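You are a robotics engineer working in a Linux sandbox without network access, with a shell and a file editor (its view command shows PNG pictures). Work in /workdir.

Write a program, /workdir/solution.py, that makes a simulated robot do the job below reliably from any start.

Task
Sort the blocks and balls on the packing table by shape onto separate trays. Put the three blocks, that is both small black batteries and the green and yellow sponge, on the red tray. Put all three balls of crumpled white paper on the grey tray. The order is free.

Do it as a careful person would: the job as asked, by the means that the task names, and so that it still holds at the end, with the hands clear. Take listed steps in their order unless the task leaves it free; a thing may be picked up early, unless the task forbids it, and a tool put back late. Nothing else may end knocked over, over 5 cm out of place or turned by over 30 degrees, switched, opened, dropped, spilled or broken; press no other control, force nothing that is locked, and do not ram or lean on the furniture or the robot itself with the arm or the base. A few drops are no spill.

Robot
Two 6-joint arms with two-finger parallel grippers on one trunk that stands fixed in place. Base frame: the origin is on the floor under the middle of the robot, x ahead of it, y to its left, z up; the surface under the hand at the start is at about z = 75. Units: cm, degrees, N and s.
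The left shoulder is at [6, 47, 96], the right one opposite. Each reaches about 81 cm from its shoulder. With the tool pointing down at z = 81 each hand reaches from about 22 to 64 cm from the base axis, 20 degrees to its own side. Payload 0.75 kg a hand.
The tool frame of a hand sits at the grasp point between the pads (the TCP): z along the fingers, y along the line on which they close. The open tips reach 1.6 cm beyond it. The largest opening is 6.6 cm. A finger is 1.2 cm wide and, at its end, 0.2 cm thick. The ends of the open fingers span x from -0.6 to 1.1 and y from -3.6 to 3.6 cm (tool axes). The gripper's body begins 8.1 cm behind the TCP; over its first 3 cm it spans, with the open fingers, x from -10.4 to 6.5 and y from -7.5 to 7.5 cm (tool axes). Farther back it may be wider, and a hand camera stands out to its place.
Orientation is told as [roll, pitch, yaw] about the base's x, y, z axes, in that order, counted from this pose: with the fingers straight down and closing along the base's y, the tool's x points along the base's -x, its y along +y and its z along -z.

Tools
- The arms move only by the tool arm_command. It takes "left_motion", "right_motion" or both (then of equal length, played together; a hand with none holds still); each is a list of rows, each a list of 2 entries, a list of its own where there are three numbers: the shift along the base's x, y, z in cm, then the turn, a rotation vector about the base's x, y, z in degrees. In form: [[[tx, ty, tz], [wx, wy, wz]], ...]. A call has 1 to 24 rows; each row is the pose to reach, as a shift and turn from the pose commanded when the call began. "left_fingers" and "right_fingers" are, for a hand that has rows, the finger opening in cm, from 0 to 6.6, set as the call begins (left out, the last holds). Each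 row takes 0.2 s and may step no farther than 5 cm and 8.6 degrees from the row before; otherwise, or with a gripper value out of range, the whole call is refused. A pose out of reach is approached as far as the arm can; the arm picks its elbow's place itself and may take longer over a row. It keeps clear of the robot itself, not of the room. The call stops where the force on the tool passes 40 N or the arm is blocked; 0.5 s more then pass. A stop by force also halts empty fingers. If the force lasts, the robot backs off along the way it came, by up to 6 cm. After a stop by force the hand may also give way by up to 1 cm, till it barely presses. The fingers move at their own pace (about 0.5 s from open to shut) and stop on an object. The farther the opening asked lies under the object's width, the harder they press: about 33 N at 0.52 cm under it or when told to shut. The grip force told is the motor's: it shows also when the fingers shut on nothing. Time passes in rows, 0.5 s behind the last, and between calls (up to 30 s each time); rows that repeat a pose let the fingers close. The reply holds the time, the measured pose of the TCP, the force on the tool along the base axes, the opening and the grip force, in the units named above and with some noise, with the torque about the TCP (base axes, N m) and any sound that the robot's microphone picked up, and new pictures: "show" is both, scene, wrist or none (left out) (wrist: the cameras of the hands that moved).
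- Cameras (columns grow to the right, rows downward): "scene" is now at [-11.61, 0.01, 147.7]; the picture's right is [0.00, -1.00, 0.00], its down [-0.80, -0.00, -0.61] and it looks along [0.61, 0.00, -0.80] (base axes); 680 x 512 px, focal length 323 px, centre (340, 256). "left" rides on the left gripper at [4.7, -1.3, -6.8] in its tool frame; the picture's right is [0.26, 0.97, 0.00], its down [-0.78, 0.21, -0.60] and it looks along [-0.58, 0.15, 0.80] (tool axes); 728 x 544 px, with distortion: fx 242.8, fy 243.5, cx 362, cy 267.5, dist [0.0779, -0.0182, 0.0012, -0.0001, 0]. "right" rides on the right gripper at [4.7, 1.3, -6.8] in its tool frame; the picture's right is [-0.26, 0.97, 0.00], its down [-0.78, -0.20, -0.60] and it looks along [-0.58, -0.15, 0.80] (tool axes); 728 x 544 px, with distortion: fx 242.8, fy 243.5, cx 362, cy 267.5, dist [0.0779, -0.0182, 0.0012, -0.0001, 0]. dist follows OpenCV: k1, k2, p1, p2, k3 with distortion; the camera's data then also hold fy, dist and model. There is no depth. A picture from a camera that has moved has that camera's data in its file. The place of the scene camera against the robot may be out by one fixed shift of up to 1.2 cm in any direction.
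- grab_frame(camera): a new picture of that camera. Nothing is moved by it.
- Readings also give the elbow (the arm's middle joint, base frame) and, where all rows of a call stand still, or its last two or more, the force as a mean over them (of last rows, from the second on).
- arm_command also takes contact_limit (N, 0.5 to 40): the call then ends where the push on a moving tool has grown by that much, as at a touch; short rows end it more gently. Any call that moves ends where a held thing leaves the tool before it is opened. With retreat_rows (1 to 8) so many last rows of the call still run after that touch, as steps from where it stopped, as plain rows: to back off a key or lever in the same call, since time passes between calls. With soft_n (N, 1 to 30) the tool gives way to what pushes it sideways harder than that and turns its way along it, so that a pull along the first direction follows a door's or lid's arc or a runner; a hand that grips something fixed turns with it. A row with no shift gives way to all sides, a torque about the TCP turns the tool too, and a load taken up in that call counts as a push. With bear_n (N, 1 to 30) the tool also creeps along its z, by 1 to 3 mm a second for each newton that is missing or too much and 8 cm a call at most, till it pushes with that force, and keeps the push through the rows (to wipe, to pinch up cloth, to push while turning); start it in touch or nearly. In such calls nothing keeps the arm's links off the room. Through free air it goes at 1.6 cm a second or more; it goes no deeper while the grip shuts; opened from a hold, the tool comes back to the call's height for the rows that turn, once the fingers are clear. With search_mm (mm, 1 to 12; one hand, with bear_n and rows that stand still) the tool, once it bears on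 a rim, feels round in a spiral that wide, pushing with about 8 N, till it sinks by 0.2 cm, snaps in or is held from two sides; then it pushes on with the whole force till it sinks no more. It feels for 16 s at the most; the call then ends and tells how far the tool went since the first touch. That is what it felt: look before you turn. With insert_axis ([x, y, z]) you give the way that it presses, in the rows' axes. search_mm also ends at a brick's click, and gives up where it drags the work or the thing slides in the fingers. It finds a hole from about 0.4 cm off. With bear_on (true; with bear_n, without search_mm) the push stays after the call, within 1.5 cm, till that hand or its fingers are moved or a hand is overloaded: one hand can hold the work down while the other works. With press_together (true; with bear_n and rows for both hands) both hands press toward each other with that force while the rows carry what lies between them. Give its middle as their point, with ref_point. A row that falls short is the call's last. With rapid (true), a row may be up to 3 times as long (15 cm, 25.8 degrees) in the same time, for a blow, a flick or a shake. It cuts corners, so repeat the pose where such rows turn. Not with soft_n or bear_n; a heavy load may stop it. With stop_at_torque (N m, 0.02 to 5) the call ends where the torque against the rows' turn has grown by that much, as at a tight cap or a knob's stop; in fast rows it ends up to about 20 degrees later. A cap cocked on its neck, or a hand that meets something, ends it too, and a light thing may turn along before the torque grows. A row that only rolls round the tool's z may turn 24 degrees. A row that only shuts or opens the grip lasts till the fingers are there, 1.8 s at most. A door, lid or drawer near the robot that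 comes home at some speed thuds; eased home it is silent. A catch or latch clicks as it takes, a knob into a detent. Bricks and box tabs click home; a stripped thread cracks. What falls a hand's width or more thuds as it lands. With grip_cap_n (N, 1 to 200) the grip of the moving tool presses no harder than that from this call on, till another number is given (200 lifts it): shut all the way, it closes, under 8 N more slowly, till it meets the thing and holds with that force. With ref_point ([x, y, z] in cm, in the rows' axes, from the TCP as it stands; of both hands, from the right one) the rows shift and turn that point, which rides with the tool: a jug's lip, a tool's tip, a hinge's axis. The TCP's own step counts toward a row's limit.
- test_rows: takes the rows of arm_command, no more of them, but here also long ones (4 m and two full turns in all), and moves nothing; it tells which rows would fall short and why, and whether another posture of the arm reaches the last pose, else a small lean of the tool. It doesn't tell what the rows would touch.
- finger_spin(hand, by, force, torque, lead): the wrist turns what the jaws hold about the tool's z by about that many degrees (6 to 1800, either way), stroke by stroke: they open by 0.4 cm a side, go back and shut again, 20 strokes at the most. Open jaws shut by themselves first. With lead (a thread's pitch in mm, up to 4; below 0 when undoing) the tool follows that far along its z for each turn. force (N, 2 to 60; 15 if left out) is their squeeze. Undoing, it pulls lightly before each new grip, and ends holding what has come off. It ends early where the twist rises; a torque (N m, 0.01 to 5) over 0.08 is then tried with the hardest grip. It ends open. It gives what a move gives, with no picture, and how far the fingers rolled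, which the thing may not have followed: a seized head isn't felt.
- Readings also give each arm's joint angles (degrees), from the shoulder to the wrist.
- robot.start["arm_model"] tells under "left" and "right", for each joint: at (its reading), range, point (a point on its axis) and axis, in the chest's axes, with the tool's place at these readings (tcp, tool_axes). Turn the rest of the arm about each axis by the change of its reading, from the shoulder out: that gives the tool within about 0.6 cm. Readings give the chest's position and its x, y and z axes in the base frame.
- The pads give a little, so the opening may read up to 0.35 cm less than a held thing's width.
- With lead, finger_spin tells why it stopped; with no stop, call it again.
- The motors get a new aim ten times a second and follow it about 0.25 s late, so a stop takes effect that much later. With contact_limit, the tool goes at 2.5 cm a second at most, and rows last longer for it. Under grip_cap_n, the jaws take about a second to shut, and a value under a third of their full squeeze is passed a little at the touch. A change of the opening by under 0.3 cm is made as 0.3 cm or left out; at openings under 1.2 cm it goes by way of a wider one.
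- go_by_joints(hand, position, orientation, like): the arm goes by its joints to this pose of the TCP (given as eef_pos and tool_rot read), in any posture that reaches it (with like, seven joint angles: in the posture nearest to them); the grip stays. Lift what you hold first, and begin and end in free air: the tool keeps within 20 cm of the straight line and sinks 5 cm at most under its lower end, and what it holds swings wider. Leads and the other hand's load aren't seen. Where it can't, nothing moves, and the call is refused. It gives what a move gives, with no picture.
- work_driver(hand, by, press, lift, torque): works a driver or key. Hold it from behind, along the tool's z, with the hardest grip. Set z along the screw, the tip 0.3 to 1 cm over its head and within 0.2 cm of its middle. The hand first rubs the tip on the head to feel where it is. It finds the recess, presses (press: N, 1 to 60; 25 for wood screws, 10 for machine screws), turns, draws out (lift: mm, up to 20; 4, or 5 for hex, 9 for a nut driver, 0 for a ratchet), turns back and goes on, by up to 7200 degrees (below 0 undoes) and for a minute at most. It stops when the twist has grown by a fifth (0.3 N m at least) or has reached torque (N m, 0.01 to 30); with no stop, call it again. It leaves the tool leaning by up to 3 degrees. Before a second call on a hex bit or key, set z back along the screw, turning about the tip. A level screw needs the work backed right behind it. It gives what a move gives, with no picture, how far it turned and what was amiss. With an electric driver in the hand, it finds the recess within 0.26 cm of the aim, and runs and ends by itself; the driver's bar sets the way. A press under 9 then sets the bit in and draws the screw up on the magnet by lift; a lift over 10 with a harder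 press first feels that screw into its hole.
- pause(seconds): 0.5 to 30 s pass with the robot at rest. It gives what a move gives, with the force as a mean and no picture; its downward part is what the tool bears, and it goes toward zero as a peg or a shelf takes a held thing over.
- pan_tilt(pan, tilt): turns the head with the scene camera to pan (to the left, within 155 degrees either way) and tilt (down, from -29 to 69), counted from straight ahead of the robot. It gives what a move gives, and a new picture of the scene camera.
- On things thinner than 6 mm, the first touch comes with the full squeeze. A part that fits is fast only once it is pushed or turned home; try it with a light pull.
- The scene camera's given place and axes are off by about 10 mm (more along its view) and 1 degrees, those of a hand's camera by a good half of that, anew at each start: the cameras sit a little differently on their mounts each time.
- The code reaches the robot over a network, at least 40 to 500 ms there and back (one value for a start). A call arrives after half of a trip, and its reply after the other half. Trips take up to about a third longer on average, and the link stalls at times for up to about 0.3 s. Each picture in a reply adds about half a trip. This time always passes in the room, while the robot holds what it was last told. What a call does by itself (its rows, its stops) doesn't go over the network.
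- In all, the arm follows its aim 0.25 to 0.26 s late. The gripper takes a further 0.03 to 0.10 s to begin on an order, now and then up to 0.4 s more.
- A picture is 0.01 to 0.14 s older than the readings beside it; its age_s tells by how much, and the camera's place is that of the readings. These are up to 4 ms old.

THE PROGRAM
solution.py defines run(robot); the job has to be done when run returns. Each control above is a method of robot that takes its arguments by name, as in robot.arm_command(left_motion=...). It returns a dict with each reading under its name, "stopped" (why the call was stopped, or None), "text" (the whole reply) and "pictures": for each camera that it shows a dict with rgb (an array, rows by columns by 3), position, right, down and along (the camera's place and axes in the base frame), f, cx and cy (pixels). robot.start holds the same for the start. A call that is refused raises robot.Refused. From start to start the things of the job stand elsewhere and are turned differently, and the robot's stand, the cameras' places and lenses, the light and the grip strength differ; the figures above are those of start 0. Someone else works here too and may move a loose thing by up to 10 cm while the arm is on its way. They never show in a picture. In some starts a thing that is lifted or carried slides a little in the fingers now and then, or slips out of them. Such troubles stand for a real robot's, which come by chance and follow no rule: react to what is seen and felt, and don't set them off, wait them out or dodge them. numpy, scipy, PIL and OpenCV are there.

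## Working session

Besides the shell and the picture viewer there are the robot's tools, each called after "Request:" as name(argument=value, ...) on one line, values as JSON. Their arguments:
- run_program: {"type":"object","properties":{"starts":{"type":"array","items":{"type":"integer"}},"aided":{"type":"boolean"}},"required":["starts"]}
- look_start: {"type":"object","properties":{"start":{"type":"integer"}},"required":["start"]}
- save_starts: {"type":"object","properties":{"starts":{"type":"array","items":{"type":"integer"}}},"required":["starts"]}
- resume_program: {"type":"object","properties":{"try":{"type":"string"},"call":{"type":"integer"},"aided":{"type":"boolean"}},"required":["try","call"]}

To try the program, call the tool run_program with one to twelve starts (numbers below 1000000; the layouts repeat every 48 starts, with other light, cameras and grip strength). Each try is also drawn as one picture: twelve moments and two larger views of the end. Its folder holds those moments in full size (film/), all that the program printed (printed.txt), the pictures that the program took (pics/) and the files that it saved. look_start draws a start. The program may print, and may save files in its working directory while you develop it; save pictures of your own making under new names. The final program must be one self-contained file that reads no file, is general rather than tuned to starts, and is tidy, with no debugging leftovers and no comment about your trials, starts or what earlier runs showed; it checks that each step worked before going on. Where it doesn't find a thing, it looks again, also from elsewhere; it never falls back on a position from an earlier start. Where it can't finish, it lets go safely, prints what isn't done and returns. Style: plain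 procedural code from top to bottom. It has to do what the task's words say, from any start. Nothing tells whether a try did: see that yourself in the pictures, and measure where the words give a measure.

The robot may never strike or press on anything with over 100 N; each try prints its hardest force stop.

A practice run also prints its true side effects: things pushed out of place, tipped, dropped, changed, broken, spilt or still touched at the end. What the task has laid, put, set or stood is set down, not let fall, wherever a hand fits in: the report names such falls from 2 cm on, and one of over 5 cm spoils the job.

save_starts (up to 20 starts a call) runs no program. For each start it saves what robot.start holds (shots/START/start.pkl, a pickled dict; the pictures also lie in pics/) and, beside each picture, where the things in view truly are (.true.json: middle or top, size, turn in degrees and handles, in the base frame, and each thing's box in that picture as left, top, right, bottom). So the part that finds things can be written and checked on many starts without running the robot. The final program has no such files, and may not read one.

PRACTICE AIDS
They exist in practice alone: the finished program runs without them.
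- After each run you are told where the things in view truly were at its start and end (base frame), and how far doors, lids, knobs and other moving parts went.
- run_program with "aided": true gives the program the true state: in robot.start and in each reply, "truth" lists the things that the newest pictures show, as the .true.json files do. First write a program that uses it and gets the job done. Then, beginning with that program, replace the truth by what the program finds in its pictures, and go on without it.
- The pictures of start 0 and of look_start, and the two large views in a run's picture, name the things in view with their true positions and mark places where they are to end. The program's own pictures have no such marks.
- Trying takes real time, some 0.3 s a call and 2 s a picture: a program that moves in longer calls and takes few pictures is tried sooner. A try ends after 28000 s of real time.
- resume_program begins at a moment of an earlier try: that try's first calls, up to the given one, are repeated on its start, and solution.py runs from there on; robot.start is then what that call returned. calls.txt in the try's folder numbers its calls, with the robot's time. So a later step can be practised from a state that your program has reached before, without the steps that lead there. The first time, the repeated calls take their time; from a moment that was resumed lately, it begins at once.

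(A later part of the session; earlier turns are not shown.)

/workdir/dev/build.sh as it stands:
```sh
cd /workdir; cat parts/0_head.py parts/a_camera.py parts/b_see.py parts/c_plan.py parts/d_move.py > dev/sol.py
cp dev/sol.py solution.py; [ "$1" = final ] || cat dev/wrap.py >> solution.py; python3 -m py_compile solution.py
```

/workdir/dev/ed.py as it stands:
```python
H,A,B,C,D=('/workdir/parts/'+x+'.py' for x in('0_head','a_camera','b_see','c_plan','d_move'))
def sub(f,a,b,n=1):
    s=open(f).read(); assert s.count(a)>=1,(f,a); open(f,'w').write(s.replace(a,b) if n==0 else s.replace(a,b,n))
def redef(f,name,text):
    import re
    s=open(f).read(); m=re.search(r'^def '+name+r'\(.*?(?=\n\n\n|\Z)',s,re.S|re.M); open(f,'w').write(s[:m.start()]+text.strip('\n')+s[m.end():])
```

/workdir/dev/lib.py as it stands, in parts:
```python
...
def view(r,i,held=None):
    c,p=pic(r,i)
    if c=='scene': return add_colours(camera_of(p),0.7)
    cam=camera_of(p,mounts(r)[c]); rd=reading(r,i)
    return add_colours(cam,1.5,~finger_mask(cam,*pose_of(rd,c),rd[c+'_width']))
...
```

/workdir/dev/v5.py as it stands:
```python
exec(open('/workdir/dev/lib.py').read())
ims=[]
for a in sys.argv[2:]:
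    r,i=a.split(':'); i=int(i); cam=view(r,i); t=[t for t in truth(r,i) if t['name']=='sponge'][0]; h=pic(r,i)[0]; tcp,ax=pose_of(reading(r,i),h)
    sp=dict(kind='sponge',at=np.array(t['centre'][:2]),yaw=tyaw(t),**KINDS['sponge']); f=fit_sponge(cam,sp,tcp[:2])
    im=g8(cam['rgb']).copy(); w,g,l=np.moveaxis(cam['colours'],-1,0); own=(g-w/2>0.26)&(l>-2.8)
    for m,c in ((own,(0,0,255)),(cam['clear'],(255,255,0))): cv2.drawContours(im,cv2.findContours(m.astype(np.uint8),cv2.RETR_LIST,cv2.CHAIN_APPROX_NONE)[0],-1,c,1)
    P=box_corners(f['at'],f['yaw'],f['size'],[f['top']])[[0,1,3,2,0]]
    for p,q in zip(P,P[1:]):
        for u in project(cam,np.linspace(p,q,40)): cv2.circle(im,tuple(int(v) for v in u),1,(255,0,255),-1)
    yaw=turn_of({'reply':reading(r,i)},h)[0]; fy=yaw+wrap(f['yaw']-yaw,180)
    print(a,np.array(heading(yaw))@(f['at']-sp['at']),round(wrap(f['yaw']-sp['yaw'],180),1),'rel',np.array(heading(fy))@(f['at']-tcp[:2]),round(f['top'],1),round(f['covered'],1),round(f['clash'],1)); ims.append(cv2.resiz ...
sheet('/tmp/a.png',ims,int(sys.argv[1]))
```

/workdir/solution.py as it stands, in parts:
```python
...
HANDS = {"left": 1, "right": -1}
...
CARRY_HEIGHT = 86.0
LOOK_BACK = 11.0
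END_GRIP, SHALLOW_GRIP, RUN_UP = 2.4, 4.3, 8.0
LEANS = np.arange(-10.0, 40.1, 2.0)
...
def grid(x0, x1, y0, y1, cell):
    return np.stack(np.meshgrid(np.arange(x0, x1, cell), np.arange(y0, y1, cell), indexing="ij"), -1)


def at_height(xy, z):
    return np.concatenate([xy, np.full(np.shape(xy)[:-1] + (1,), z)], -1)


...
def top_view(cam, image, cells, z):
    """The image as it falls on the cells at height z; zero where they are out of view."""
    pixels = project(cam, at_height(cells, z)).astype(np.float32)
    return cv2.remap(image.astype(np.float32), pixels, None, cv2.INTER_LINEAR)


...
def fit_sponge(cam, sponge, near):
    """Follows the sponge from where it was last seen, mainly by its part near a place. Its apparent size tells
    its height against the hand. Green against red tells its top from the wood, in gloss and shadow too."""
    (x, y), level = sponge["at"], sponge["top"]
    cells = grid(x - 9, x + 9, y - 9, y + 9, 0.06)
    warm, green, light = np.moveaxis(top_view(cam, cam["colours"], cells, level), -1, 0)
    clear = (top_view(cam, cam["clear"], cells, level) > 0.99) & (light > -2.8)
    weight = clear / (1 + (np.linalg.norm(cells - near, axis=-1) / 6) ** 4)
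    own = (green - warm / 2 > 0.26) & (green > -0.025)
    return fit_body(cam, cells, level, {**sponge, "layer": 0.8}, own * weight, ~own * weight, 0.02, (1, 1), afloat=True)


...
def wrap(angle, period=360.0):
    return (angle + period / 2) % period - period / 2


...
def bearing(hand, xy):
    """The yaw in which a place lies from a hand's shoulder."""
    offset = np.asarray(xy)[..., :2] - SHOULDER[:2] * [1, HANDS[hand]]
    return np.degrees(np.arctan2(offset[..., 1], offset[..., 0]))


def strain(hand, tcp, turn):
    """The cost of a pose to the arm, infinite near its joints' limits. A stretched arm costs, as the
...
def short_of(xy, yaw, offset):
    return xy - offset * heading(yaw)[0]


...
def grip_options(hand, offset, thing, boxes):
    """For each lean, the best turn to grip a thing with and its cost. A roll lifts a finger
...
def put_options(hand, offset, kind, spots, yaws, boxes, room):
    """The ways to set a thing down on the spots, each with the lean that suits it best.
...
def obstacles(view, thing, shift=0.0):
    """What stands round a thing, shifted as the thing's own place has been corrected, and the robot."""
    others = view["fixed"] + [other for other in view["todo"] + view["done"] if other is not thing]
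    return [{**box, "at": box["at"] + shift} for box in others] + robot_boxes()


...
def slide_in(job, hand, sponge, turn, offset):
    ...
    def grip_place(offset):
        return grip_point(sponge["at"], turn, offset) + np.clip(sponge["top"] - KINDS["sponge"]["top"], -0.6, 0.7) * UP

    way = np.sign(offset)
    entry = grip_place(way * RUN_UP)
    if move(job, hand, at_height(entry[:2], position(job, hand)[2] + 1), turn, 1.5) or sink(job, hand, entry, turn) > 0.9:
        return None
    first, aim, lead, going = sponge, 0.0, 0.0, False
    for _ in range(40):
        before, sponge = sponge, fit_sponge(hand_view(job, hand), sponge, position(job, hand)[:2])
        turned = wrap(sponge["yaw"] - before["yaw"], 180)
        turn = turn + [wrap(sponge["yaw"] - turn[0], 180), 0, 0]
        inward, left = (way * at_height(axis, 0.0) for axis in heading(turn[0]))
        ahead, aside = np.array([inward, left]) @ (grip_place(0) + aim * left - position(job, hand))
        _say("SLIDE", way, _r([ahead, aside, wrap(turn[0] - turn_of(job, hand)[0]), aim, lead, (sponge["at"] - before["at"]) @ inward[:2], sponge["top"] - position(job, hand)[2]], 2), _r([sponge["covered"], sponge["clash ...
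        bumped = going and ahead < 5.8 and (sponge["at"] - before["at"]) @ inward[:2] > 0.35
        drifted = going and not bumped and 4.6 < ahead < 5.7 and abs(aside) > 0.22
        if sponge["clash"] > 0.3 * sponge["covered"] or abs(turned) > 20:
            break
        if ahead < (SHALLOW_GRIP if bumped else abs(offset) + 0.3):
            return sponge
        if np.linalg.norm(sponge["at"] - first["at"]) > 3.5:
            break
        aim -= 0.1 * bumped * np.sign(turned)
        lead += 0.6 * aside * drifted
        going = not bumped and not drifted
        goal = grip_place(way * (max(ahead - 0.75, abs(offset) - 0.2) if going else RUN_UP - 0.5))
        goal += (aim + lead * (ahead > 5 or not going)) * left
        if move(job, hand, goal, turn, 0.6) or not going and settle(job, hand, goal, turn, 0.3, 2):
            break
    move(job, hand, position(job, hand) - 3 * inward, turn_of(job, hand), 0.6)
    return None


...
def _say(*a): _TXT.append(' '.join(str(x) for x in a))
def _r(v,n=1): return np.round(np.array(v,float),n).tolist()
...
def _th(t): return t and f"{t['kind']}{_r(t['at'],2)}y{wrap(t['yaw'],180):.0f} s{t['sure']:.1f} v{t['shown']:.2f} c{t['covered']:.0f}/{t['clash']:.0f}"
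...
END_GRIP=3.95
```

Request:
run_program(starts=[2,9,12,30], aided=true)

```text
start 2: the program ran to its end; ended at 147 s after 85 calls; force stops 0; side effects: sponge tipped; picture: runs/020_start2/film.png
truly, at the start (base frame, cm): printer battery middle [25.5, -15.3, 76.5], turned -175.0 degrees; red tray top [60.0, -5.0, 75.3], turned -90.0 degrees; printer battery middle [32.6, 9.0, 76.5], turned -63.0 degrees; sponge middle [26.5, -31.1, 76.6]; crumpled wrapper middle [30.5, 19.3, 77.0], turned -99.0 degrees; grey tray top [58.0, 16.5, 75.4], turned -90.0 degrees; paper ball middle [25.2, -2.9, 77.2], turned -121.0 degrees; paper ball middle [37.0, 29.1, 77.2], turned -17.0 degrees; green pass sticker middle [50.0, 30.1, 75.1], turned -90.0 degrees; green pass sticker middle [55.0, 30.5, 75.1], turned -80.0 degrees; sticker sheet middle [55.0, 30.5, 75.0], turned -86.0 degrees; parcel scale tare button middle [48.8, 44.0, 76.9], slid to -0.0 (shut 0.0, open 0.2); grey tray middle [58.0, 16.5, 76.5], turned -90.0 degrees; green pass sticker middle [60.0, 30.8, 75.1], turned -70.0 degrees; mailer box left flap middle [60.7, -20.4, 80.8], turned to 180.1 degrees (shut 0.0, open 180.0); red tray middle [60.0, -5.0, 77.5], turned -90.0 degrees
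truly, at the end (base frame, cm): printer battery middle [25.5, -15.3, 76.5], turned -175.0 degrees; red tray top [60.0, -5.0, 75.3], turned -90.0 degrees; printer battery middle [32.6, 9.0, 76.5], turned -63.0 degrees; sponge middle [41.4, -11.1, 79.7]; crumpled wrapper middle [30.5, 19.3, 77.0], turned -99.0 degrees; grey tray top [58.0, 16.5, 75.4], turned -90.0 degrees; paper ball middle [25.2, -2.9, 77.2], turned -121.0 degrees; paper ball middle [37.0, 29.1, 77.2], turned -17.0 degrees; mailer box right flap middle [61.7, -47.4, 82.6], turned to 152.0 degrees (shut 0.0, open 180.0); parcel scale middle [59.5, 51.5, 75.9], turned -90.0 degrees; green pass sticker middle [50.0, 30.1, 75.1], turned -90.0 degrees; long wrapped lamp middle [61.8, -41.2, 77.4], turned -88.0 degrees; long wrapped lamp middle [61.1, -36.5, 77.4], turned -88.0 degrees; green pass sticker middle [55.0, 30.5, 75.1], turned -80.0 degrees; sticker sheet middle [55.0, 30.5, 75.0], turned -86.0 degrees; short wrapped lamp middle [59.3, -32.3, 77.4], turned -88.0 degrees
truly, parts that move: parcel scale tare button slides from 0 (shut) to 2 (open) mm: -0 at the start, -0 to -0 on the way, -0 at the end; mailer box left flap turns from 0 (shut) to 180 (open) degrees: 180.1 at the start, 180.1 to 180.1 on the way, 180.1 at the end; mailer box right flap turns from 0 (shut) to 180 (open) degrees: 152 at the start, 152 to 152 on the way, 152 at the end
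Not done: the red tray lacks 3 of its 3 things; the grey tray lacks 3 of its 3 things

start 9: the program ran to its end; ended at 134 s after 83 calls; force stops 0; side effects: none; picture: runs/020_start9/film.png
truly, at the start (base frame, cm): printer battery middle [45.8, -26.9, 76.5], turned 44.0 degrees; red tray top [60.0, -10.0, 75.3], turned -90.0 degrees; printer battery middle [25.7, 6.8, 76.5], turned -93.0 degrees; sponge middle [25.6, -28.5, 76.6]; crumpled wrapper middle [38.6, 15.4, 77.0], turned 130.0 degrees; grey tray top [58.0, 11.5, 75.4], turned -90.0 degrees; paper ball middle [28.4, -0.7, 77.2], turned -171.0 degrees; paper ball middle [30.8, 33.4, 77.2], turned -133.0 degrees; red tray middle [60.0, -10.0, 77.5], turned -90.0 degrees; mailer box left flap middle [60.7, -25.4, 80.8], turned to 180.1 degrees (shut 0.0, open 180.0); green pass sticker middle [50.0, 25.1, 75.1], turned -90.0 degrees; green pass sticker middle [55.0, 25.5, 75.1], turned -80.0 degrees; sticker sheet middle [55.0, 25.5, 75.0], turned -86.0 degrees; grey tray middle [58.0, 11.5, 76.5], turned -90.0 degrees; long wrapped lamp middle [60.6, -32.3, 77.4], turned -89.0 degrees; green pass sticker middle [60.0, 25.8, 75.1], turned -70.0 degrees
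truly, at the end (base frame, cm): printer battery middle [45.8, -26.9, 76.5], turned 44.0 degrees; red tray top [60.0, -10.0, 75.3], turned -90.0 degrees; printer battery middle [25.7, 6.8, 76.5], turned -93.0 degrees; sponge middle [24.2, -25.4, 76.6]; crumpled wrapper middle [38.6, 15.4, 77.0], turned 130.0 degrees; grey tray top [58.0, 11.5, 75.4], turned -90.0 degrees; paper ball middle [28.4, -0.7, 77.2], turned -171.0 degrees; paper ball middle [30.8, 33.4, 77.2], turned -133.0 degrees; mailer box right flap middle [61.7, -52.4, 82.6], turned to 152.0 degrees (shut 0.0, open 180.0); parcel scale middle [59.5, 46.5, 75.9], turned -90.0 degrees; long wrapped lamp middle [61.8, -46.2, 77.4], turned -88.0 degrees; long wrapped lamp middle [61.1, -41.5, 77.4], turned -88.0 degrees; short wrapped lamp middle [59.3, -37.3, 77.4], turned -88.0 degrees; mailer box middle [60.9, -39.2, 78.0], turned -88.0 degrees; long wrapped lamp middle [60.6, -32.3, 77.4], turned -89.0 degrees; green pass sticker middle [50.0, 25.1, 75.1], turned -90.0 degrees
truly, parts that move: mailer box left flap turns from 0 (shut) to 180 (open) degrees: 180.1 at the start, 180.1 to 180.1 on the way, 180.1 at the end; mailer box right flap turns from 0 (shut) to 180 (open) degrees: 152 at the start, 152 to 152 on the way, 152 at the end; parcel scale tare button slides from 0 (shut) to 2 (open) mm: -0 at the start, -0 to -0 on the way, -0 at the end
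Not done: the red tray lacks 3 of its 3 things; the grey tray lacks 3 of its 3 things

start 12: the program ran to its end; ended at 200 s after 215 calls; force stops 0; side effects: sponge is still touched; picture: runs/020_start12/film.png
truly, at the start (base frame, cm): printer battery middle [24.3, -12.1, 76.5], turned 49.0 degrees; red tray top [55.0, -5.0, 75.3], turned -90.0 degrees; printer battery middle [27.3, 12.4, 76.5], turned 71.0 degrees; sponge middle [27.5, -28.2, 76.6]; crumpled wrapper middle [33.9, 25.1, 76.8], turned 67.0 degrees; grey tray top [53.0, 16.5, 75.4], turned -90.0 degrees; paper ball middle [29.7, 3.0, 77.2], turned 8.0 degrees; paper ball middle [28.1, 33.5, 77.2], turned -40.0 degrees; red tray middle [55.0, -5.0, 77.5], turned -90.0 degrees; mailer box left flap middle [55.7, -20.4, 80.8], turned to 180.1 degrees (shut 0.0, open 180.0); grey tray middle [53.0, 16.5, 76.5], turned -90.0 degrees; long wrapped lamp middle [55.6, -27.3, 77.4], turned -89.0 degrees; green pass sticker middle [45.0, 30.1, 75.1], turned -90.0 degrees; short wrapped lamp middle [54.3, -32.3, 77.4], turned -88.0 degrees; green pass sticker middle [50.0, 30.5, 75.1], turned -80.0 degrees; sticker sheet middle [50.0, 30.5, 75.0], turned -86.0 degrees
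truly, at the end (base frame, cm): printer battery middle [24.3, -12.1, 76.5], turned 49.0 degrees; red tray top [55.0, -5.0, 75.3], turned -90.0 degrees; printer battery middle [27.3, 12.4, 76.5], turned 71.0 degrees; sponge middle [22.7, -29.9, 76.6]; crumpled wrapper middle [33.9, 25.1, 76.8], turned 67.0 degrees; grey tray top [53.0, 16.5, 75.4], turned -90.0 degrees; paper ball middle [29.7, 3.0, 77.2], turned 8.0 degrees; paper ball middle [28.1, 33.5, 77.2], turned -40.0 degrees; mailer box right flap middle [56.7, -47.4, 82.6], turned to 152.0 degrees (shut 0.0, open 180.0); parcel scale middle [54.5, 51.5, 75.9], turned -90.0 degrees; long wrapped lamp middle [56.8, -41.2, 77.4], turned -88.0 degrees; green pass sticker middle [45.0, 30.1, 75.1], turned -90.0 degrees; long wrapped lamp middle [56.1, -36.5, 77.4], turned -88.0 degrees; green pass sticker middle [50.0, 30.5, 75.1], turned -80.0 degrees; sticker sheet middle [50.0, 30.5, 75.0], turned -86.0 degrees; short wrapped lamp middle [54.3, -32.3, 77.4], turned -88.0 degrees
truly, parts that move: mailer box left flap turns from 0 (shut) to 180 (open) degrees: 180.1 at the start, 180.1 to 180.1 on the way, 180.1 at the end; parcel scale tare button slides from 0 (shut) to 2 (open) mm: -0 at the start, -0 to -0 on the way, -0 at the end; mailer box right flap turns from 0 (shut) to 180 (open) degrees: 152 at the start, 152 to 152 on the way, 152 at the end
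Not done: the red tray lacks 3 of its 3 things; the grey tray lacks 3 of its 3 things

start 30: the program ran to its end; ended at 105 s after 67 calls; force stops 0; side effects: none; picture: runs/020_start30/film.png
truly, at the start (base frame, cm): printer battery middle [32.4, -3.5, 76.5], turned -136.0 degrees; red tray top [65.0, 0.0, 75.3], turned -90.0 degrees; printer battery middle [45.4, 18.5, 76.5], turned 44.0 degrees; sponge middle [44.1, -28.3, 76.6]; crumpled wrapper middle [28.8, 27.7, 77.0], turned -176.0 degrees; grey tray top [63.0, 21.5, 75.4], turned -90.0 degrees; paper ball middle [32.1, 15.4, 77.2], turned 41.0 degrees; paper ball middle [29.5, 37.2, 77.2], turned 15.0 degrees; green pass sticker middle [55.0, 35.1, 75.1], turned -90.0 degrees; parcel scale tare button middle [53.8, 49.0, 76.9], slid to -0.0 (shut 0.0, open 0.2); green pass sticker middle [60.0, 35.5, 75.1], turned -80.0 degrees; sticker sheet middle [60.0, 35.5, 75.0], turned -86.0 degrees; grey tray middle [63.0, 21.5, 76.5], turned -90.0 degrees; green pass sticker middle [65.0, 35.8, 75.1], turned -70.0 degrees; parcel scale middle [64.5, 56.5, 75.9], turned -90.0 degrees
truly, at the end (base frame, cm): printer battery middle [32.4, -3.5, 76.5], turned -136.0 degrees; red tray top [65.0, 0.0, 75.3], turned -90.0 degrees; printer battery middle [45.4, 18.5, 76.5], turned 44.0 degrees; sponge middle [55.9, -2.0, 77.0]; crumpled wrapper middle [28.8, 27.7, 77.0], turned -176.0 degrees; grey tray top [63.0, 21.5, 75.4], turned -90.0 degrees; paper ball middle [32.1, 15.4, 77.2], turned 41.0 degrees; paper ball middle [29.5, 37.2, 77.2], turned 15.0 degrees; green pass sticker middle [55.0, 35.1, 75.1], turned -90.0 degrees; mailer box right flap middle [66.7, -42.4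, 82.6], turned to 152.0 degrees (shut 0.0, open 180.0); parcel scale middle [64.5, 56.5, 75.9], turned -90.0 degrees; green pass sticker middle [60.0, 35.5, 75.1], turned -80.0 degrees; sticker sheet middle [60.0, 35.5, 75.0], turned -86.0 degrees
truly, parts that move: parcel scale tare button slides from 0 (shut) to 2 (open) mm: -0 at the start, -0 to -0 on the way, -0 at the end; mailer box right flap turns from 0 (shut) to 180 (open) degrees: 152 at the start, 152 to 152 on the way, 152 at the end; mailer box left flap turns from 0 (shut) to 180 (open) degrees: 180.1 at the start, 180.1 to 180.1 on the way, 180.1 at the end
Not done: the red tray lacks 2 of its 3 things; the grey tray lacks 3 of its 3 things
```

```bash
cd /workdir && for s in 2 9 12 30; do echo == $s; grep -E '^PLAN|^SLIDE|grip_cap|^TAKE|^CARRY|^SET|left the|^HOME' runs/020_start$s/trace.txt | sed -E 's/, /,/g; s/\{.*\}//; s/^SLIDE //; s/ s4.*via/ via/' | cut -c1-140 | awk '/^-?1.0 /{split($2,a,/[\[,]/); if(a[2]>6.2) next} {print}' | head -40; done
```

```text
== 2
PLAN sponge[26.48,-31.3]y-79 via=None o3.95 cost 0.5 grip [101.0,6.0,0.0] put [52.8,-5.7] [46.0,8.0,0.0]
HOME_IN ([26.78,-31.23],[93.0,6.0,0.0])
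1.0 [5.98,0.24,-0.27,0.0,0.0,0.01,0.68] [31.1,3.7] ([26.5,-31.1,76.6],-82,78.2)
1.0 [5.17,0.04,0.09,0.0,0.0,-0.06,0.66] [34.5,4.0] ([26.5,-31.1,76.6],-82,78.2)
1.0 [4.4,0.11,-0.42,0.0,0.0,-0.06,0.74] [37.5,3.8] ([26.5,-31.1,76.6],-82,78.2)
1.0 [4.14,0.08,0.97,0.0,0.0,0.35,0.72] [38.2,3.8] ([26.2,-30.8,76.6],-80,78.2)
  #42 r 6 [0.0,0.0,0.0]  -> [27.02,-34.93,77.69] [92.0,6.0,-0.0] F [0.0,-1.0,4.0] w 1.51 0.0 stopped in row 5 (right hand): the held thing l
TAKE None
PLAN sponge[24.69,-30.28]y-20 via=None o3.95 cost 1.1 grip [160.0,6.0,0.0] put [52.9,-5.7] [47.0,8.0,0.0]
HOME_IN ([25.05,-29.75],[153.0,6.0,0.0])
1.0 [5.56,-0.22,0.43,0.0,0.0,-0.01,1.14] [33.2,4.4] ([24.6,-29.9,76.6],-22,78.2)
1.0 [6.01,0.06,0.25,0.0,-0.13,0.02,0.87] [31.0,4.2] ([24.6,-29.9,76.6],-22,78.2)
1.0 [5.2,0.22,-0.34,0.0,-0.13,-0.06,0.88] [34.4,4.7] ([24.6,-29.9,76.6],-22,78.2)
1.0 [4.48,0.29,-0.21,0.0,-0.13,-0.06,0.71] [36.9,4.4] ([24.6,-29.9,76.6],-22,78.2)
1.0 [3.79,0.1,0.33,0.0,-0.13,0.06,0.59] [38.8,4.3] ([24.6,-30.0,76.6],-22,78.2)
  #78 r 6 [0.0,0.0,0.0]  -> [28.4,-31.52,78.07] [151.0,6.0,-0.0] F [8.0,5.0,-0.0] w 2.8 5.5  
TAKE ([28.4,-31.52,78.07],[151.0,6.0,-0.0])
CARRY False
SET_DOWN False
== 9
PLAN sponge[25.72,-28.79]y-83 via=None o3.95 cost 0.7 grip [97.0,8.0,0.0] put [55.5,-11.3] [31.0,6.0,0.0]
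HOME_IN ([25.55,-28.8],[93.0,2.0,0.0])
1.0 [6.07,0.23,-0.0,0.0,0.0,0.02,0.64] [29.5,3.5] ([25.6,-28.5,76.6],-85,78.2)
1.0 [5.22,-0.07,0.81,0.0,0.0,-0.02,0.65] [33.2,3.7] ([25.6,-28.5,76.6],-85,78.2)
1.0 [4.49,0.01,0.16,0.0,0.0,-0.08,0.78] [36.3,3.7] ([25.6,-28.5,76.6],-85,78.2)
1.0 [4.1,0.05,2.71,0.0,0.0,0.41,0.71] [37.6,3.6] ([25.4,-28.1,76.6],-82,78.2)
  #41 r 6 [0.0,0.0,0.0]  -> [25.88,-32.39,77.82] [94.0,2.0,0.0] F [-2.0,-0.0,5.0] w 0.01 24.7  
TAKE None
PLAN sponge[25.41,-27.02]y-49 via=None o3.95 cost 1.6 grip [131.0,0.0,0.0] put [53.4,-11.3] [31.0,0.0,0.0]
HOME_IN ([25.37,-26.63],[127.0,0.0,0.0])
1.0 [5.66,-0.3,-0.07,0.0,0.0,0.02,0.96] [31.2,3.8] ([25.2,-26.6,76.6],-50,78.2)
1.0 [5.71,0.09,0.36,0.0,-0.18,0.01,0.72] [31.0,3.8] ([25.2,-26.6,76.6],-50,78.2)
1.0 [4.83,0.14,0.19,0.0,-0.18,-0.07,0.77] [34.8,3.9] ([25.2,-26.6,76.6],-50,78.2)
1.0 [4.21,-0.06,-0.16,0.0,-0.18,0.08,0.84] [37.0,3.9] ([25.1,-26.6,76.6],-50,78.2)
  #78 r 6 [0.0,0.0,0.0]  -> [27.8,-30.11,77.67] [129.0,-0.0,0.0] F [-2.0,-1.0,1.0] w 0.0 11.0 stopped in row 6 (right hand): the held thing 
TAKE None
== 12
PLAN sponge[26.25,-28.33]y52 via=None o-3.95 cost 2.0 grip [52.0,2.0,0.0] put [44.7,-8.5] [45.0,8.0,0.0]
HOME_IN ([27.17,-28.77],[52.0,2.0,0.0])
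-1.0 [5.66,0.0,-0.35,0.0,0.0,0.18,1.45] [19.5,2.0] ([27.4,-28.2,76.6],51,78.2)
-1.0 [5.55,-0.05,-2.8,0.0,0.0,0.69,1.14] [21.3,2.1] ([26.9,-28.5,76.7],48,78.3)
-1.0 [5.31,-0.12,-0.35,0.1,0.0,0.28,1.56] [20.9,2.0] ([26.9,-28.5,76.6],48,78.2)
-1.0 [5.03,-0.22,-1.34,0.1,0.0,0.41,0.7] [23.5,2.2] ([26.6,-28.6,76.6],48,78.2)
-1.0 [5.84,-0.07,-0.12,0.2,0.0,0.1,1.35] [19.0,1.9] ([26.6,-28.6,76.6],48,78.2)
-1.0 [5.2,-0.08,-0.18,0.2,0.0,0.28,1.06] [22.0,2.1] ([26.6,-28.6,76.6],48,78.2)
-1.0 [4.78,-0.13,-1.1,0.2,0.0,0.34,0.76] [24.2,2.2] ([26.3,-28.7,76.6],46,78.2)
-1.0 [4.65,-0.21,-2.16,0.2,0.0,0.62,0.68] [24.8,2.2] ([25.8,-28.9,76.6],44,78.2)
-1.0 [5.83,-0.07,-0.08,0.3,0.0,0.14,1.16] [18.9,2.0] ([25.8,-28.9,76.6],44,78.2)
-1.0 [5.22,-0.18,1.75,0.3,0.0,0.46,1.26] [21.8,2.0] ([25.7,-29.2,76.6],45,78.2)
-1.0 [5.56,-0.06,-0.18,0.2,0.0,0.29,1.28] [20.3,1.9] ([25.7,-29.2,76.6],45,78.2)
-1.0 [5.14,-0.14,-2.21,0.2,0.0,0.61,1.29] [21.6,2.0] ([25.1,-29.3,76.6],42,78.2)
-1.0 [6.04,-0.01,-0.36,0.3,0.0,0.05,0.98] [18.0,2.0] ([25.1,-29.3,76.6],42,78.2)
-1.0 [5.29,-0.22,0.23,0.3,0.0,0.31,1.39] [21.2,2.0] ([25.1,-29.3,76.6],42,78.2)
-1.0 [4.82,-0.14,1.85,0.3,0.0,0.29,0.78] [24.2,2.1] ([25.0,-29.5,76.6],43,78.2)
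-1.0 [4.47,-0.2,-0.04,0.3,0.0,0.42,0.73] [25.1,2.2] ([24.7,-29.6,76.6],41,78.2)
-1.0 [5.58,-0.11,-0.04,0.4,0.0,0.24,1.3] [19.4,2.0] ([24.7,-29.5,76.6],41,78.2)
-1.0 [5.33,-0.14,1.23,0.4,0.0,0.56,0.8] [21.9,2.1] ([24.5,-30.0,76.6],42,78.2)
-1.0 [5.86,-0.06,-0.97,0.3,0.0,0.16,1.4] [18.3,1.8] ([24.5,-30.0,76.6],42,78.2)
-1.0 [5.38,-0.09,-0.12,0.3,0.0,0.21,0.82] [21.6,2.0] ([24.5,-30.0,76.6],42,78.2)
-1.0 [4.97,-0.22,0.95,0.3,0.0,0.32,0.65] [22.3,2.0] ([24.4,-30.0,76.6],42,78.2)
TAKE None
PLAN sponge[23.24,-30.24]y42 via=None o-3.95 cost 5.0 grip [42.0,0.0,0.0] put [44.7,-8.5] [45.0,8.0,0.0]
HOME_IN ([24.1,-30.5],[42.0,2.0,0.0])
-1.0 [5.85,-0.17,-0.8,0.0,0.0,0.36,1.57] [19.1,1.8] ([24.3,-30.1,76.6],40,78.2)
-1.0 [5.8,-0.28,-0.76,0.0,0.0,0.61,0.89] [19.6,1.8] ([23.8,-30.2,76.6],40,78.3)
-1.0 [5.78,-0.3,-0.78,0.0,0.0,0.78,0.81] [19.4,1.8] ([23.0,-30.4,76.7],38,78.5)
-1.0 [5.81,-0.24,0.84,0.1,0.0,0.29,1.35] [18.7,1.8] ([23.0,-30.3,76.6],39,78.2)
-1.0 [5.45,-0.4,2.39,0.1,0.0,0.47,1.09] [20.3,1.7] ([22.7,-30.4,76.7],40,78.4)
-1.0 [5.93,-0.23,-0.17,0.0,0.0,0.41,1.41] [18.0,1.7] ([22.7,-30.3,76.6],40,78.2)
-1.0 [5.76,-0.14,-0.47,0.0,0.0,0.63,1.06] [20.0,1.7] ([22.4,-30.6,76.8],38,78.7)
-1.0 [6.12,-0.09,0.15,0.1,0.0,0.18,1.02] [17.6,1.8] ([22.9,-30.3,76.6],40,78.2)
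-1.0 [5.78,-0.16,-0.74,0.1,0.0,0.6,1.18] [17.9,1.6] ([22.6,-30.5,76.6],38,78.2)
-1.0 [6.2,-0.06,1.22,0.2,0.0,0.1,0.79] [17.2,1.8] ([22.8,-30.4,76.6],40,78.2)
-1.0 [5.86,-0.14,0.1,0.2,0.0,0.43,0.96] [18.1,1.6] ([22.7,-30.5,76.6],38,78.2)
-1.0 [5.64,-0.15,0.71,0.2,0.0,0.53,0.86] [18.3,1.6] ([22.4,-30.7,76.7],36,78.4)
-1.0 [6.07,-0.13,0.0,0.1,0.0,0.22,1.09] [17.6,1.8] ([22.8,-30.3,76.6],41,78.2)
-1.0 [5.75,-0.16,-0.02,0.1,0.0,0.63,1.18] [18.0,1.6] ([22.5,-30.5,76.6],39,78.2)
== 30
PLAN sponge[43.8,-28.01]y40 via=None o3.95 cost 9.2 grip [40.0,14.0,0.0] put [56.1,-1.8] [45.0,22.0,0.0]
HOME_IN ([43.83,-28.4],[41.0,14.0,0.0])
1.0 [6.17,0.17,-0.35,0.0,0.0,-0.03,0.68] [31.2,3.8] ([44.1,-28.3,76.6],41,78.2)
1.0 [5.34,0.02,-0.15,0.0,0.0,-0.02,0.69] [34.6,4.0] ([44.1,-28.3,76.6],42,78.2)
1.0 [4.64,-0.03,-0.22,0.0,0.0,-0.07,0.87] [37.7,4.0] ([44.1,-28.3,76.6],41,78.2)
1.0 [3.79,0.05,-0.01,0.0,0.0,-0.05,0.69] [40.2,3.9] ([44.1,-28.3,76.6],42,78.2)
  #41 r 6 [0.0,0.0,0.0]  -> [40.85,-30.89,77.79] [41.0,14.0,-0.0] F [-5.0,-0.0,4.0] w 3.06 5.0  
TAKE ([40.85,-30.89,77.79],[41.0,14.0,-0.0])
CARRY True
SET_DOWN True
```

```bash
cd /workdir && grep -B1 SLIDE runs/020_start12/trace.txt | grep -v -e '^--' | paste - - | awk '{print $1,$6,$7,$8,$12}' | head -12 | tr '\n' ';'; sed -i 's/f=fit_sponge(cam,sp,tcp\[:2\])/f=fit_sponge(cam,sp,tcp[:2]);f["top"]+=0/' dev/v5.py; python3 dev/v5.py 3 020_start12:32 020_start12:36 020_start12:38 020_start12:46 020_start12:48 020_start12:53
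```

```text
#27 -1.0 [7.35, 0.07, -0.6,;#29 -1.0 [6.64, -0.09, 0.02,;#31 -1.0 [5.66, 0.0, 0.18,;#33 -1.0 [5.55, -0.05, 0.69,;#36 -1.0 [7.34, 0.27, -0.26,;#38 -1.0 [7.06, 0.11, 0.0,;#40 -1.0 [6.22, -0.1, 0.03,;#42 -1.0 [5.31, -0.12, 0.28,;#44 -1.0 [5.03, -0.22, 0.41,;#47 -1.0 [7.16, 0.25, -0.44,;#49 -1.0 [6.73, 0.05, -0.0,;#51 -1.0 [5.84, -0.07, 0.1,;Traceback (most recent call last):
  File "/workdir/dev/v5.py", line 4, in <module>
    r,i=a.split(':'); i=int(i); cam=view(r,i); t=[t for t in truth(r,i) if t['name']=='sponge'][0]; h=pic(r,i)[0]; tcp,ax=pose_of(reading(r,i),h)
                                    ~~~~^^^^^
  File "<string>", line 38, in view
  File "<string>", line 10, in pic
IndexError: list index out of range
```

```bash
cd /workdir && python3 dev/v5.py 3 020_start12:27 020_start12:31 020_start12:33 020_start12:40 020_start12:42 020_start12:44; sed -n '/#26 /,/#44 /p' runs/020_start12/trace.txt | grep '^  #.* r ' | cut -c1-120
```

```text
020_start12:27 [-0.07 -0.21] 0.3 rel [-7.35 -0.14] 78.5 13.4 2.1
020_start12:31 [-0.24 -0.18] 2.1 rel [-5.68 -0.02] 78.6 22.1 2.1
020_start12:33 [-0.35 -0.07] 2.2 rel [-5.56  0.02] 78.8 24.4 2.1
020_start12:40 [-0.13 -0.21] 2.2 rel [-6.23  0.17] 78.6 19.5 2.1
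020_start12:42 [-0.4  -0.07] 1.7 rel [-5.32  0.19] 78.6 23.9 2.1
020_start12:44 [-0.53 -0.06] 1.9 rel [-5.02  0.28] 78.7 27.2 2.3
  #26 r 3 [-0.1, -0.2, -1.0]  -> [32.05, -22.52, 78.27] [52.0, 2.0, 0.0] F [1.0, 2.0, 6.0] w 6.6 0.0  
  #28 r 2 [-0.4, -0.6, -0.4]  -> [31.63, -23.12, 77.75] [52.0, 2.0, 0.0] F [3.0, 4.0, 4.0] w 6.6 0.0  
  #30 r 2 [-0.5, -0.6, 0.1]  -> [30.8, -23.94, 77.16] [53.0, 1.0, 0.0] F [8.0, 8.0, -5.0] w 6.6 0.1  
  #32 r 2 [-0.4, -0.6, 0.7]  -> [30.28, -24.54, 77.65] [53.0, 1.0, 0.0] F [9.0, 9.0, -8.0] w 6.6 0.1  
  #34 r 4 [1.3, 1.5, 0.4]  -> [31.64, -23.22, 78.67] [50.0, 3.0, -0.0] F [-5.0, -6.0, -0.0] w 6.6 0.1  
  #35 r 1 [-0.1, 0.2, -0.6]  -> [31.6, -22.97, 78.42] [50.0, 3.0, -0.0] F [-8.0, -9.0, 3.0] w 6.6 0.1  
  #37 r 2 [-0.3, -0.7, -0.6]  -> [31.54, -23.29, 78.09] [50.0, 2.0, -0.0] F [1.0, 2.0, 5.0] w 6.6 0.0  
  #39 r 2 [-0.4, -0.6, -0.2]  -> [31.05, -24.01, 77.54] [50.0, 2.0, 0.0] F [2.0, 4.0, 2.0] w 6.6 0.1  
  #41 r 2 [-0.5, -0.5, 0.3]  -> [30.25, -24.89, 77.11] [51.0, 1.0, 0.0] F [9.0, 8.0, -8.0] w 6.6 0.0  
  #43 r 2 [-0.6, -0.5, 0.9]  -> [29.79, -25.42, 78.04] [50.0, 2.0, -0.0] F [9.0, 8.0, -8.0] w 6.6 0.0  
```

View /tmp/a.png

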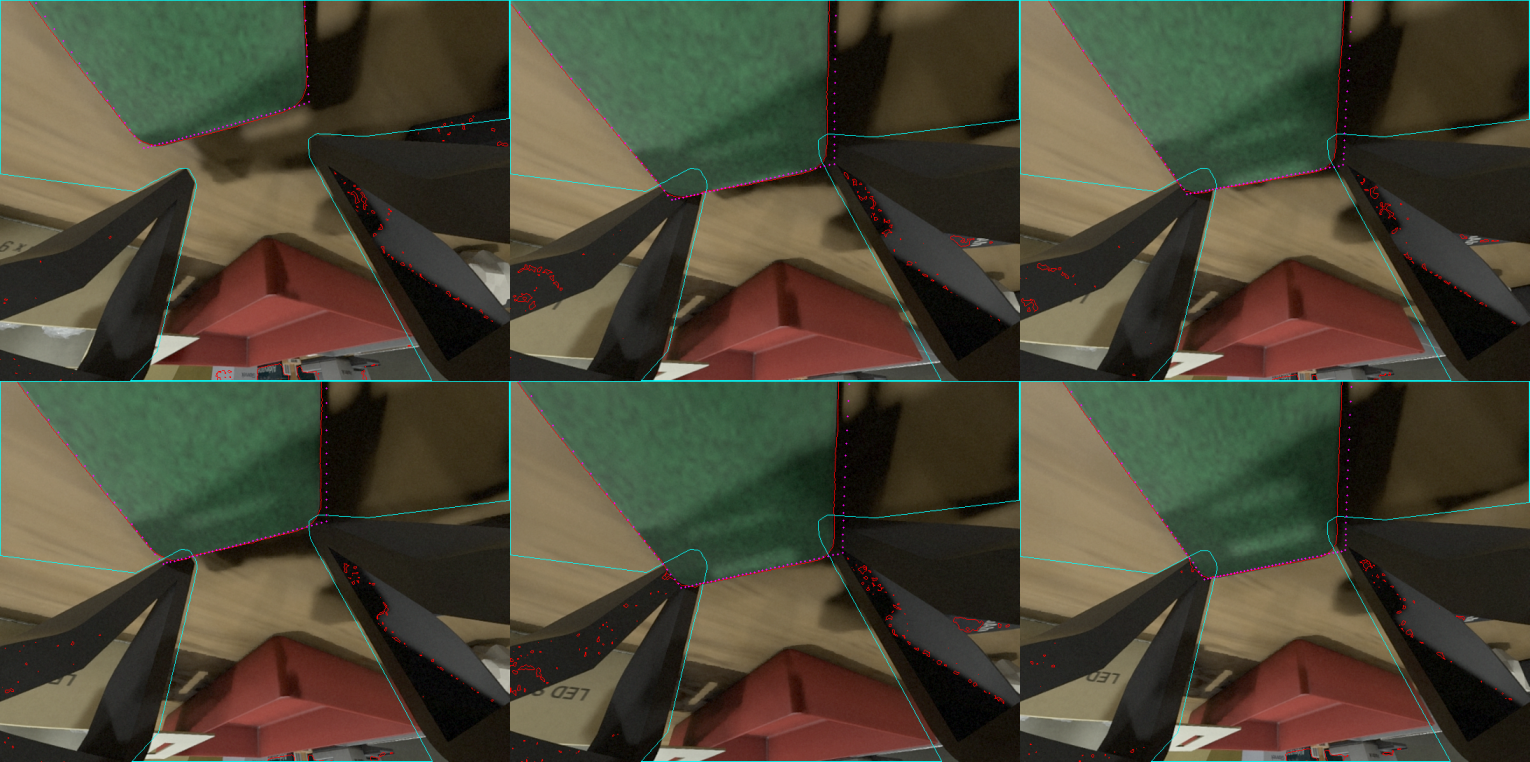

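```bash
cd /workdir && python3 - <<'EOF'
exec(open('dev/ed.py').read())
sub(B,'''    clear = (top_view(cam, cam["clear"], cells, level) > 0.99) & (light > -2.8)
    weight = clear / (1 + (np.linalg.norm(cells - near, axis=-1) / 6) ** 4)
''','''    weight = (top_view(cam, cam["clear"], cells, level) > 0.99) * np.where(light > -2.8, 1, 0.4)
    weight /= 1 + (np.linalg.norm(cells - near, axis=-1) / 6) ** 4
''')
sub(H,'2.4, 4.3, 8.0','2.4, 3.3, 8.0')
sub(D,'''        aim -= 0.1 * bumped * np.sign(turned)
        lead += 0.6 * aside * drifted
        going = not bumped and not drifted
''','''        going = not bumped and not drifted
        if bumped:
            side = np.sign(4 * aside - turned)
            aim = np.clip(aim + side * max(0.18 - side * aside, 0), -0.35, 0.35)
        if not going:
            lead = np.clip(lead + 0.6 * aside, -0.4, 0.4)
''')
sub(D,'for _ in range(40):\n        before, sponge','for _ in range(45):\n        before, sponge')
EOF
python3 dev/v5.py 3 020_start12:27 020_start12:31 020_start12:33 020_start12:40 020_start12:42 020_start12:44
cat > dev/x3.py <<'EOF'

_rng=np.random.default_rng(int(_LOG and 0 or 0))
def plan(view):
    s=[t for t in view['todo'] if t['kind']=='sponge']
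    if not s: return None
    thing=s[0]; thing['tried']=[]; boxes=obstacles(view,thing); rng=np.random.default_rng(int(1000*abs(thing['at']).sum()))
    for _ in range(200):
        hand=rng.choice(list(HANDS)); offset=-END_GRIP if rng.random()<0.12 else END_GRIP
        costs,turns=grip_options(hand,offset,thing,boxes); i=rng.integers(5,23) if offset>0 else rng.integers(3,7)
        if costs[i]>2.5+(LEANS[i]/22)**2: continue
        xy,turn,cost=put_options(hand,offset,'sponge',grid(30,43,-24,25,2.).reshape(-1,2),np.arange(-180,180,15),boxes,3.5)
        ok=np.nonzero(cost<3)[0]
        if not len(ok): continue
        j=rng.choice(ok); t=turn[j].copy(); t[1]=max(LEANS[i]+rng.uniform(0,8),0)
        if not strain(hand,at_height(short_of(xy[j],t[0],offset),CARRY_HEIGHT),t)<1: continue
        w={"thing":thing,"hand":str(hand),"offset":offset,"cost":costs[i],"floor":0.0,"via":(hand,offset),"grip":turns[i],"put":(xy[j],t)}
        _say('PLAN',f"{_th(thing)} {hand} o{offset} twist {wrap(turns[i][0]-bearing(hand,thing['at'])):.0f} grip {_r(w['grip'],0)} put {_r(w['put'][0])} {_r(w['put'][1],0)}"); return w
ROUNDS=6
EOF
cat > dev/sv.py <<'EOF'
"""sponge attempts, one line each"""
import sys,re,ast
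for r in sys.argv[1:]:
    print('==',r); o=None; on=False
    L=open(f'/workdir/runs/{r}/trace.txt').read().split('\n')
    for j,l in enumerate(L):
        w=l.split(' ')[0]
        if w=='PLAN':
            on='sponge' in l; last=None; n=0
            if on: o=[next(x.split()[0] for x in L[j:] if x.startswith('  #')) if any(x.startswith('  #') for x in L[j:]) else '',re.sub(r'sponge| s[\d.]+ v\S+ c\S+|\.0\b|via=None |cost | put.*','',l[5:]).replace(', ',',')]
        if not on: continue
        if w=='SLIDE':
            v=ast.literal_eval(l[l.index('['):l.index(']')+1]); n+=1
            if last and v[0]>last[0]+0.5: o.append(f"({last[0]:.1f} {last[1]:+.2f} t{last[2]:+.0f} m{last[5]:.1f})")
            last=v
        if 'grip_cap' in l: o.append(f"n{n} end{last[0]:.1f} aim{last[3]:+.2f} w"+l.split(' w ')[1].split()[0] if last else 'top w'+l.split(' w ')[1].split()[0])
        elif "_fingers': 0.0" in l: o.append('chk'+l.split(' w ')[1].split()[0])
        if w in('HOME_IN','TAKE','SET_DOWN','CARRY','SIGHT') and l.split()[1] in('None','False'): o.append(w+f'!n{n}')
        if w=='SURVEY': print(*o); on=False
EOF
sh dev/build.sh && cat dev/x3.py >> solution.py
```

```text
020_start12:27 [-0.06 -0.25] 0.6 rel [-7.34 -0.15] 78.5 13.3 2.2
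020_start12:31 [-0.18 -0.24] 1.8 rel [-5.63 -0.11] 78.5 22.0 2.2
020_start12:33 [-0.29 -0.16] 2.0 rel [-5.48 -0.08] 78.7 24.3 2.3
020_start12:40 [-0.09 -0.25] 2.2 rel [-6.2   0.12] 78.5 19.4 2.2
020_start12:42 [-0.33 -0.17] 1.4 rel [-5.24  0.07] 78.5 23.8 2.3
020_start12:44 [-0.44 -0.16] 1.8 rel [-4.93  0.17] 78.6 27.2 2.5
```

Request:
run_program(starts=[12,9,30], aided=true)

```text
start 12: the program ran to its end; ended at 111 s after 75 calls; force stops 0; side effects: none; picture: runs/021_start12/film.png
truly, at the start (base frame, cm): printer battery middle [24.3, -12.1, 76.5], turned 49.0 degrees; red tray top [55.0, -5.0, 75.3], turned -90.0 degrees; printer battery middle [27.3, 12.4, 76.5], turned 71.0 degrees; sponge middle [27.5, -28.2, 76.6]; crumpled wrapper middle [33.9, 25.1, 76.8], turned 67.0 degrees; grey tray top [53.0, 16.5, 75.4], turned -90.0 degrees; paper ball middle [29.7, 3.0, 77.2], turned 8.0 degrees; paper ball middle [28.1, 33.5, 77.2], turned -40.0 degrees; red tray middle [55.0, -5.0, 77.5], turned -90.0 degrees; mailer box left flap middle [55.7, -20.4, 80.8], turned to 180.1 degrees (shut 0.0, open 180.0); grey tray middle [53.0, 16.5, 76.5], turned -90.0 degrees; long wrapped lamp middle [55.6, -27.3, 77.4], turned -89.0 degrees; green pass sticker middle [45.0, 30.1, 75.1], turned -90.0 degrees; short wrapped lamp middle [54.3, -32.3, 77.4], turned -88.0 degrees; green pass sticker middle [50.0, 30.5, 75.1], turned -80.0 degrees; sticker sheet middle [50.0, 30.5, 75.0], turned -86.0 degrees
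truly, at the end (base frame, cm): printer battery middle [24.3, -12.1, 76.5], turned 49.0 degrees; red tray top [55.0, -5.0, 75.3], turned -90.0 degrees; printer battery middle [27.3, 12.4, 76.5], turned 71.0 degrees; sponge middle [29.6, -22.2, 76.6]; crumpled wrapper middle [33.9, 25.1, 76.8], turned 67.0 degrees; grey tray top [53.0, 16.5, 75.4], turned -90.0 degrees; paper ball middle [29.7, 3.0, 77.2], turned 8.0 degrees; paper ball middle [28.1, 33.5, 77.2], turned -40.0 degrees; mailer box right flap middle [56.7, -47.4, 82.6], turned to 152.0 degrees (shut 0.0, open 180.0); parcel scale middle [54.5, 51.5, 75.9], turned -90.0 degrees; long wrapped lamp middle [56.8, -41.2, 77.4], turned -88.0 degrees; green pass sticker middle [45.0, 30.1, 75.1], turned -90.0 degrees; long wrapped lamp middle [56.1, -36.5, 77.4], turned -88.0 degrees; short wrapped lamp middle [54.3, -32.3, 77.4], turned -88.0 degrees; blue bin middle [59.9, -68.2, 81.5], turned -96.0 degrees; green pass sticker middle [50.0, 30.5, 75.1], turned -80.0 degrees
truly, parts that move: mailer box left flap turns from 0 (shut) to 180 (open) degrees: 180.1 at the start, 180.1 to 180.1 on the way, 180.1 at the end; parcel scale tare button slides from 0 (shut) to 2 (open) mm: -0 at the start, -0 to -0 on the way, -0 at the end; mailer box right flap turns from 0 (shut) to 180 (open) degrees: 152 at the start, 152 to 152 on the way, 152 at the end
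Not done: the red tray lacks 3 of its 3 things; the grey tray lacks 3 of its 3 things

start 9: the program ran to its end; ended at 521 s after 401 calls; force stops 0; side effects: none; picture: runs/021_start9/film.png
truly, at the start (base frame, cm): printer battery middle [45.8, -26.9, 76.5], turned 44.0 degrees; red tray top [60.0, -10.0, 75.3], turned -90.0 degrees; printer battery middle [25.7, 6.8, 76.5], turned -93.0 degrees; sponge middle [25.6, -28.5, 76.6]; crumpled wrapper middle [38.6, 15.4, 77.0], turned 130.0 degrees; grey tray top [58.0, 11.5, 75.4], turned -90.0 degrees; paper ball middle [28.4, -0.7, 77.2], turned -171.0 degrees; paper ball middle [30.8, 33.4, 77.2], turned -133.0 degrees; red tray middle [60.0, -10.0, 77.5], turned -90.0 degrees; mailer box left flap middle [60.7, -25.4, 80.8], turned to 180.1 degrees (shut 0.0, open 180.0); green pass sticker middle [50.0, 25.1, 75.1], turned -90.0 degrees; green pass sticker middle [55.0, 25.5, 75.1], turned -80.0 degrees; sticker sheet middle [55.0, 25.5, 75.0], turned -86.0 degrees; grey tray middle [58.0, 11.5, 76.5], turned -90.0 degrees; long wrapped lamp middle [60.6, -32.3, 77.4], turned -89.0 degrees; green pass sticker middle [60.0, 25.8, 75.1], turned -70.0 degrees
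truly, at the end (base frame, cm): printer battery middle [45.8, -26.9, 76.5], turned 44.0 degrees; red tray top [60.0, -10.0, 75.3], turned -90.0 degrees; printer battery middle [25.7, 6.8, 76.5], turned -93.0 degrees; sponge middle [31.4, -12.4, 76.6]; crumpled wrapper middle [38.6, 15.4, 77.0], turned 130.0 degrees; grey tray top [58.0, 11.5, 75.4], turned -90.0 degrees; paper ball middle [28.4, -0.7, 77.2], turned -171.0 degrees; paper ball middle [30.8, 33.4, 77.2], turned -133.0 degrees; mailer box right flap middle [61.7, -52.4, 82.6], turned to 152.0 degrees (shut 0.0, open 180.0); parcel scale middle [59.5, 46.5, 75.9], turned -90.0 degrees; long wrapped lamp middle [61.8, -46.2, 77.4], turned -88.0 degrees; long wrapped lamp middle [61.1, -41.5, 77.4], turned -88.0 degrees; short wrapped lamp middle [59.3, -37.3, 77.4], turned -88.0 degrees; mailer box middle [60.9, -39.2, 78.0], turned -88.0 degrees; long wrapped lamp middle [60.6, -32.3, 77.4], turned -89.0 degrees; green pass sticker middle [50.0, 25.1, 75.1], turned -90.0 degrees
truly, parts that move: mailer box left flap turns from 0 (shut) to 180 (open) degrees: 180.1 at the start, 180.1 to 180.1 on the way, 180.1 at the end; mailer box right flap turns from 0 (shut) to 180 (open) degrees: 152 at the start, 152 to 152 on the way, 152 at the end; parcel scale tare button slides from 0 (shut) to 2 (open) mm: -0 at the start, -0 to -0 on the way, -0 at the end
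Not done: the red tray lacks 3 of its 3 things; the grey tray lacks 3 of its 3 things

start 30: the program ran to its end; ended at 298 s after 245 calls; force stops 0; side effects: sponge tipped; sponge was dropped, not set down; sponge was let fall 8 cm into its place; picture: runs/021_start30/film.png
truly, at the start (base frame, cm): printer battery middle [32.4, -3.5, 76.5], turned -136.0 degrees; red tray top [65.0, 0.0, 75.3], turned -90.0 degrees; printer battery middle [45.4, 18.5, 76.5], turned 44.0 degrees; sponge middle [44.1, -28.3, 76.6]; crumpled wrapper middle [28.8, 27.7, 77.0], turned -176.0 degrees; grey tray top [63.0, 21.5, 75.4], turned -90.0 degrees; paper ball middle [32.1, 15.4, 77.2], turned 41.0 degrees; paper ball middle [29.5, 37.2, 77.2], turned 15.0 degrees; green pass sticker middle [55.0, 35.1, 75.1], turned -90.0 degrees; parcel scale tare button middle [53.8, 49.0, 76.9], slid to -0.0 (shut 0.0, open 0.2); green pass sticker middle [60.0, 35.5, 75.1], turned -80.0 degrees; sticker sheet middle [60.0, 35.5, 75.0], turned -86.0 degrees; grey tray middle [63.0, 21.5, 76.5], turned -90.0 degrees; green pass sticker middle [65.0, 35.8, 75.1], turned -70.0 degrees; parcel scale middle [64.5, 56.5, 75.9], turned -90.0 degrees
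truly, at the end (base frame, cm): printer battery middle [32.4, -3.5, 76.5], turned -136.0 degrees; red tray top [65.0, 0.0, 75.3], turned -90.0 degrees; printer battery middle [45.4, 18.5, 76.5], turned 44.0 degrees; sponge middle [34.8, -23.4, 78.3]; crumpled wrapper middle [28.8, 27.7, 77.0], turned -176.0 degrees; grey tray top [63.0, 21.5, 75.4], turned -90.0 degrees; paper ball middle [32.1, 15.4, 77.2], turned 41.0 degrees; paper ball middle [29.5, 37.2, 77.2], turned 15.0 degrees; green pass sticker middle [55.0, 35.1, 75.1], turned -90.0 degrees; mailer box right flap middle [66.7, -42.4, 82.6], turned to 152.0 degrees (shut 0.0, open 180.0); parcel scale middle [64.5, 56.5, 75.9], turned -90.0 degrees; green pass sticker middle [60.0, 35.5, 75.1], turned -80.0 degrees; sticker sheet middle [60.0, 35.5, 75.0], turned -86.0 degrees; blue bin middle [69.9, -63.2, 81.5], turned -96.0 degrees
truly, parts that move: parcel scale tare button slides from 0 (shut) to 2 (open) mm: -0 at the start, -0 to -0 on the way, -0 at the end; mailer box right flap turns from 0 (shut) to 180 (open) degrees: 152 at the start, 152 to 152 on the way, 152 at the end; mailer box left flap turns from 0 (shut) to 180 (open) degrees: 180.1 at the start, 180.1 to 180.1 on the way, 180.1 at the end
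Not done: the red tray lacks 3 of its 3 things; the grey tray lacks 3 of its 3 things
```

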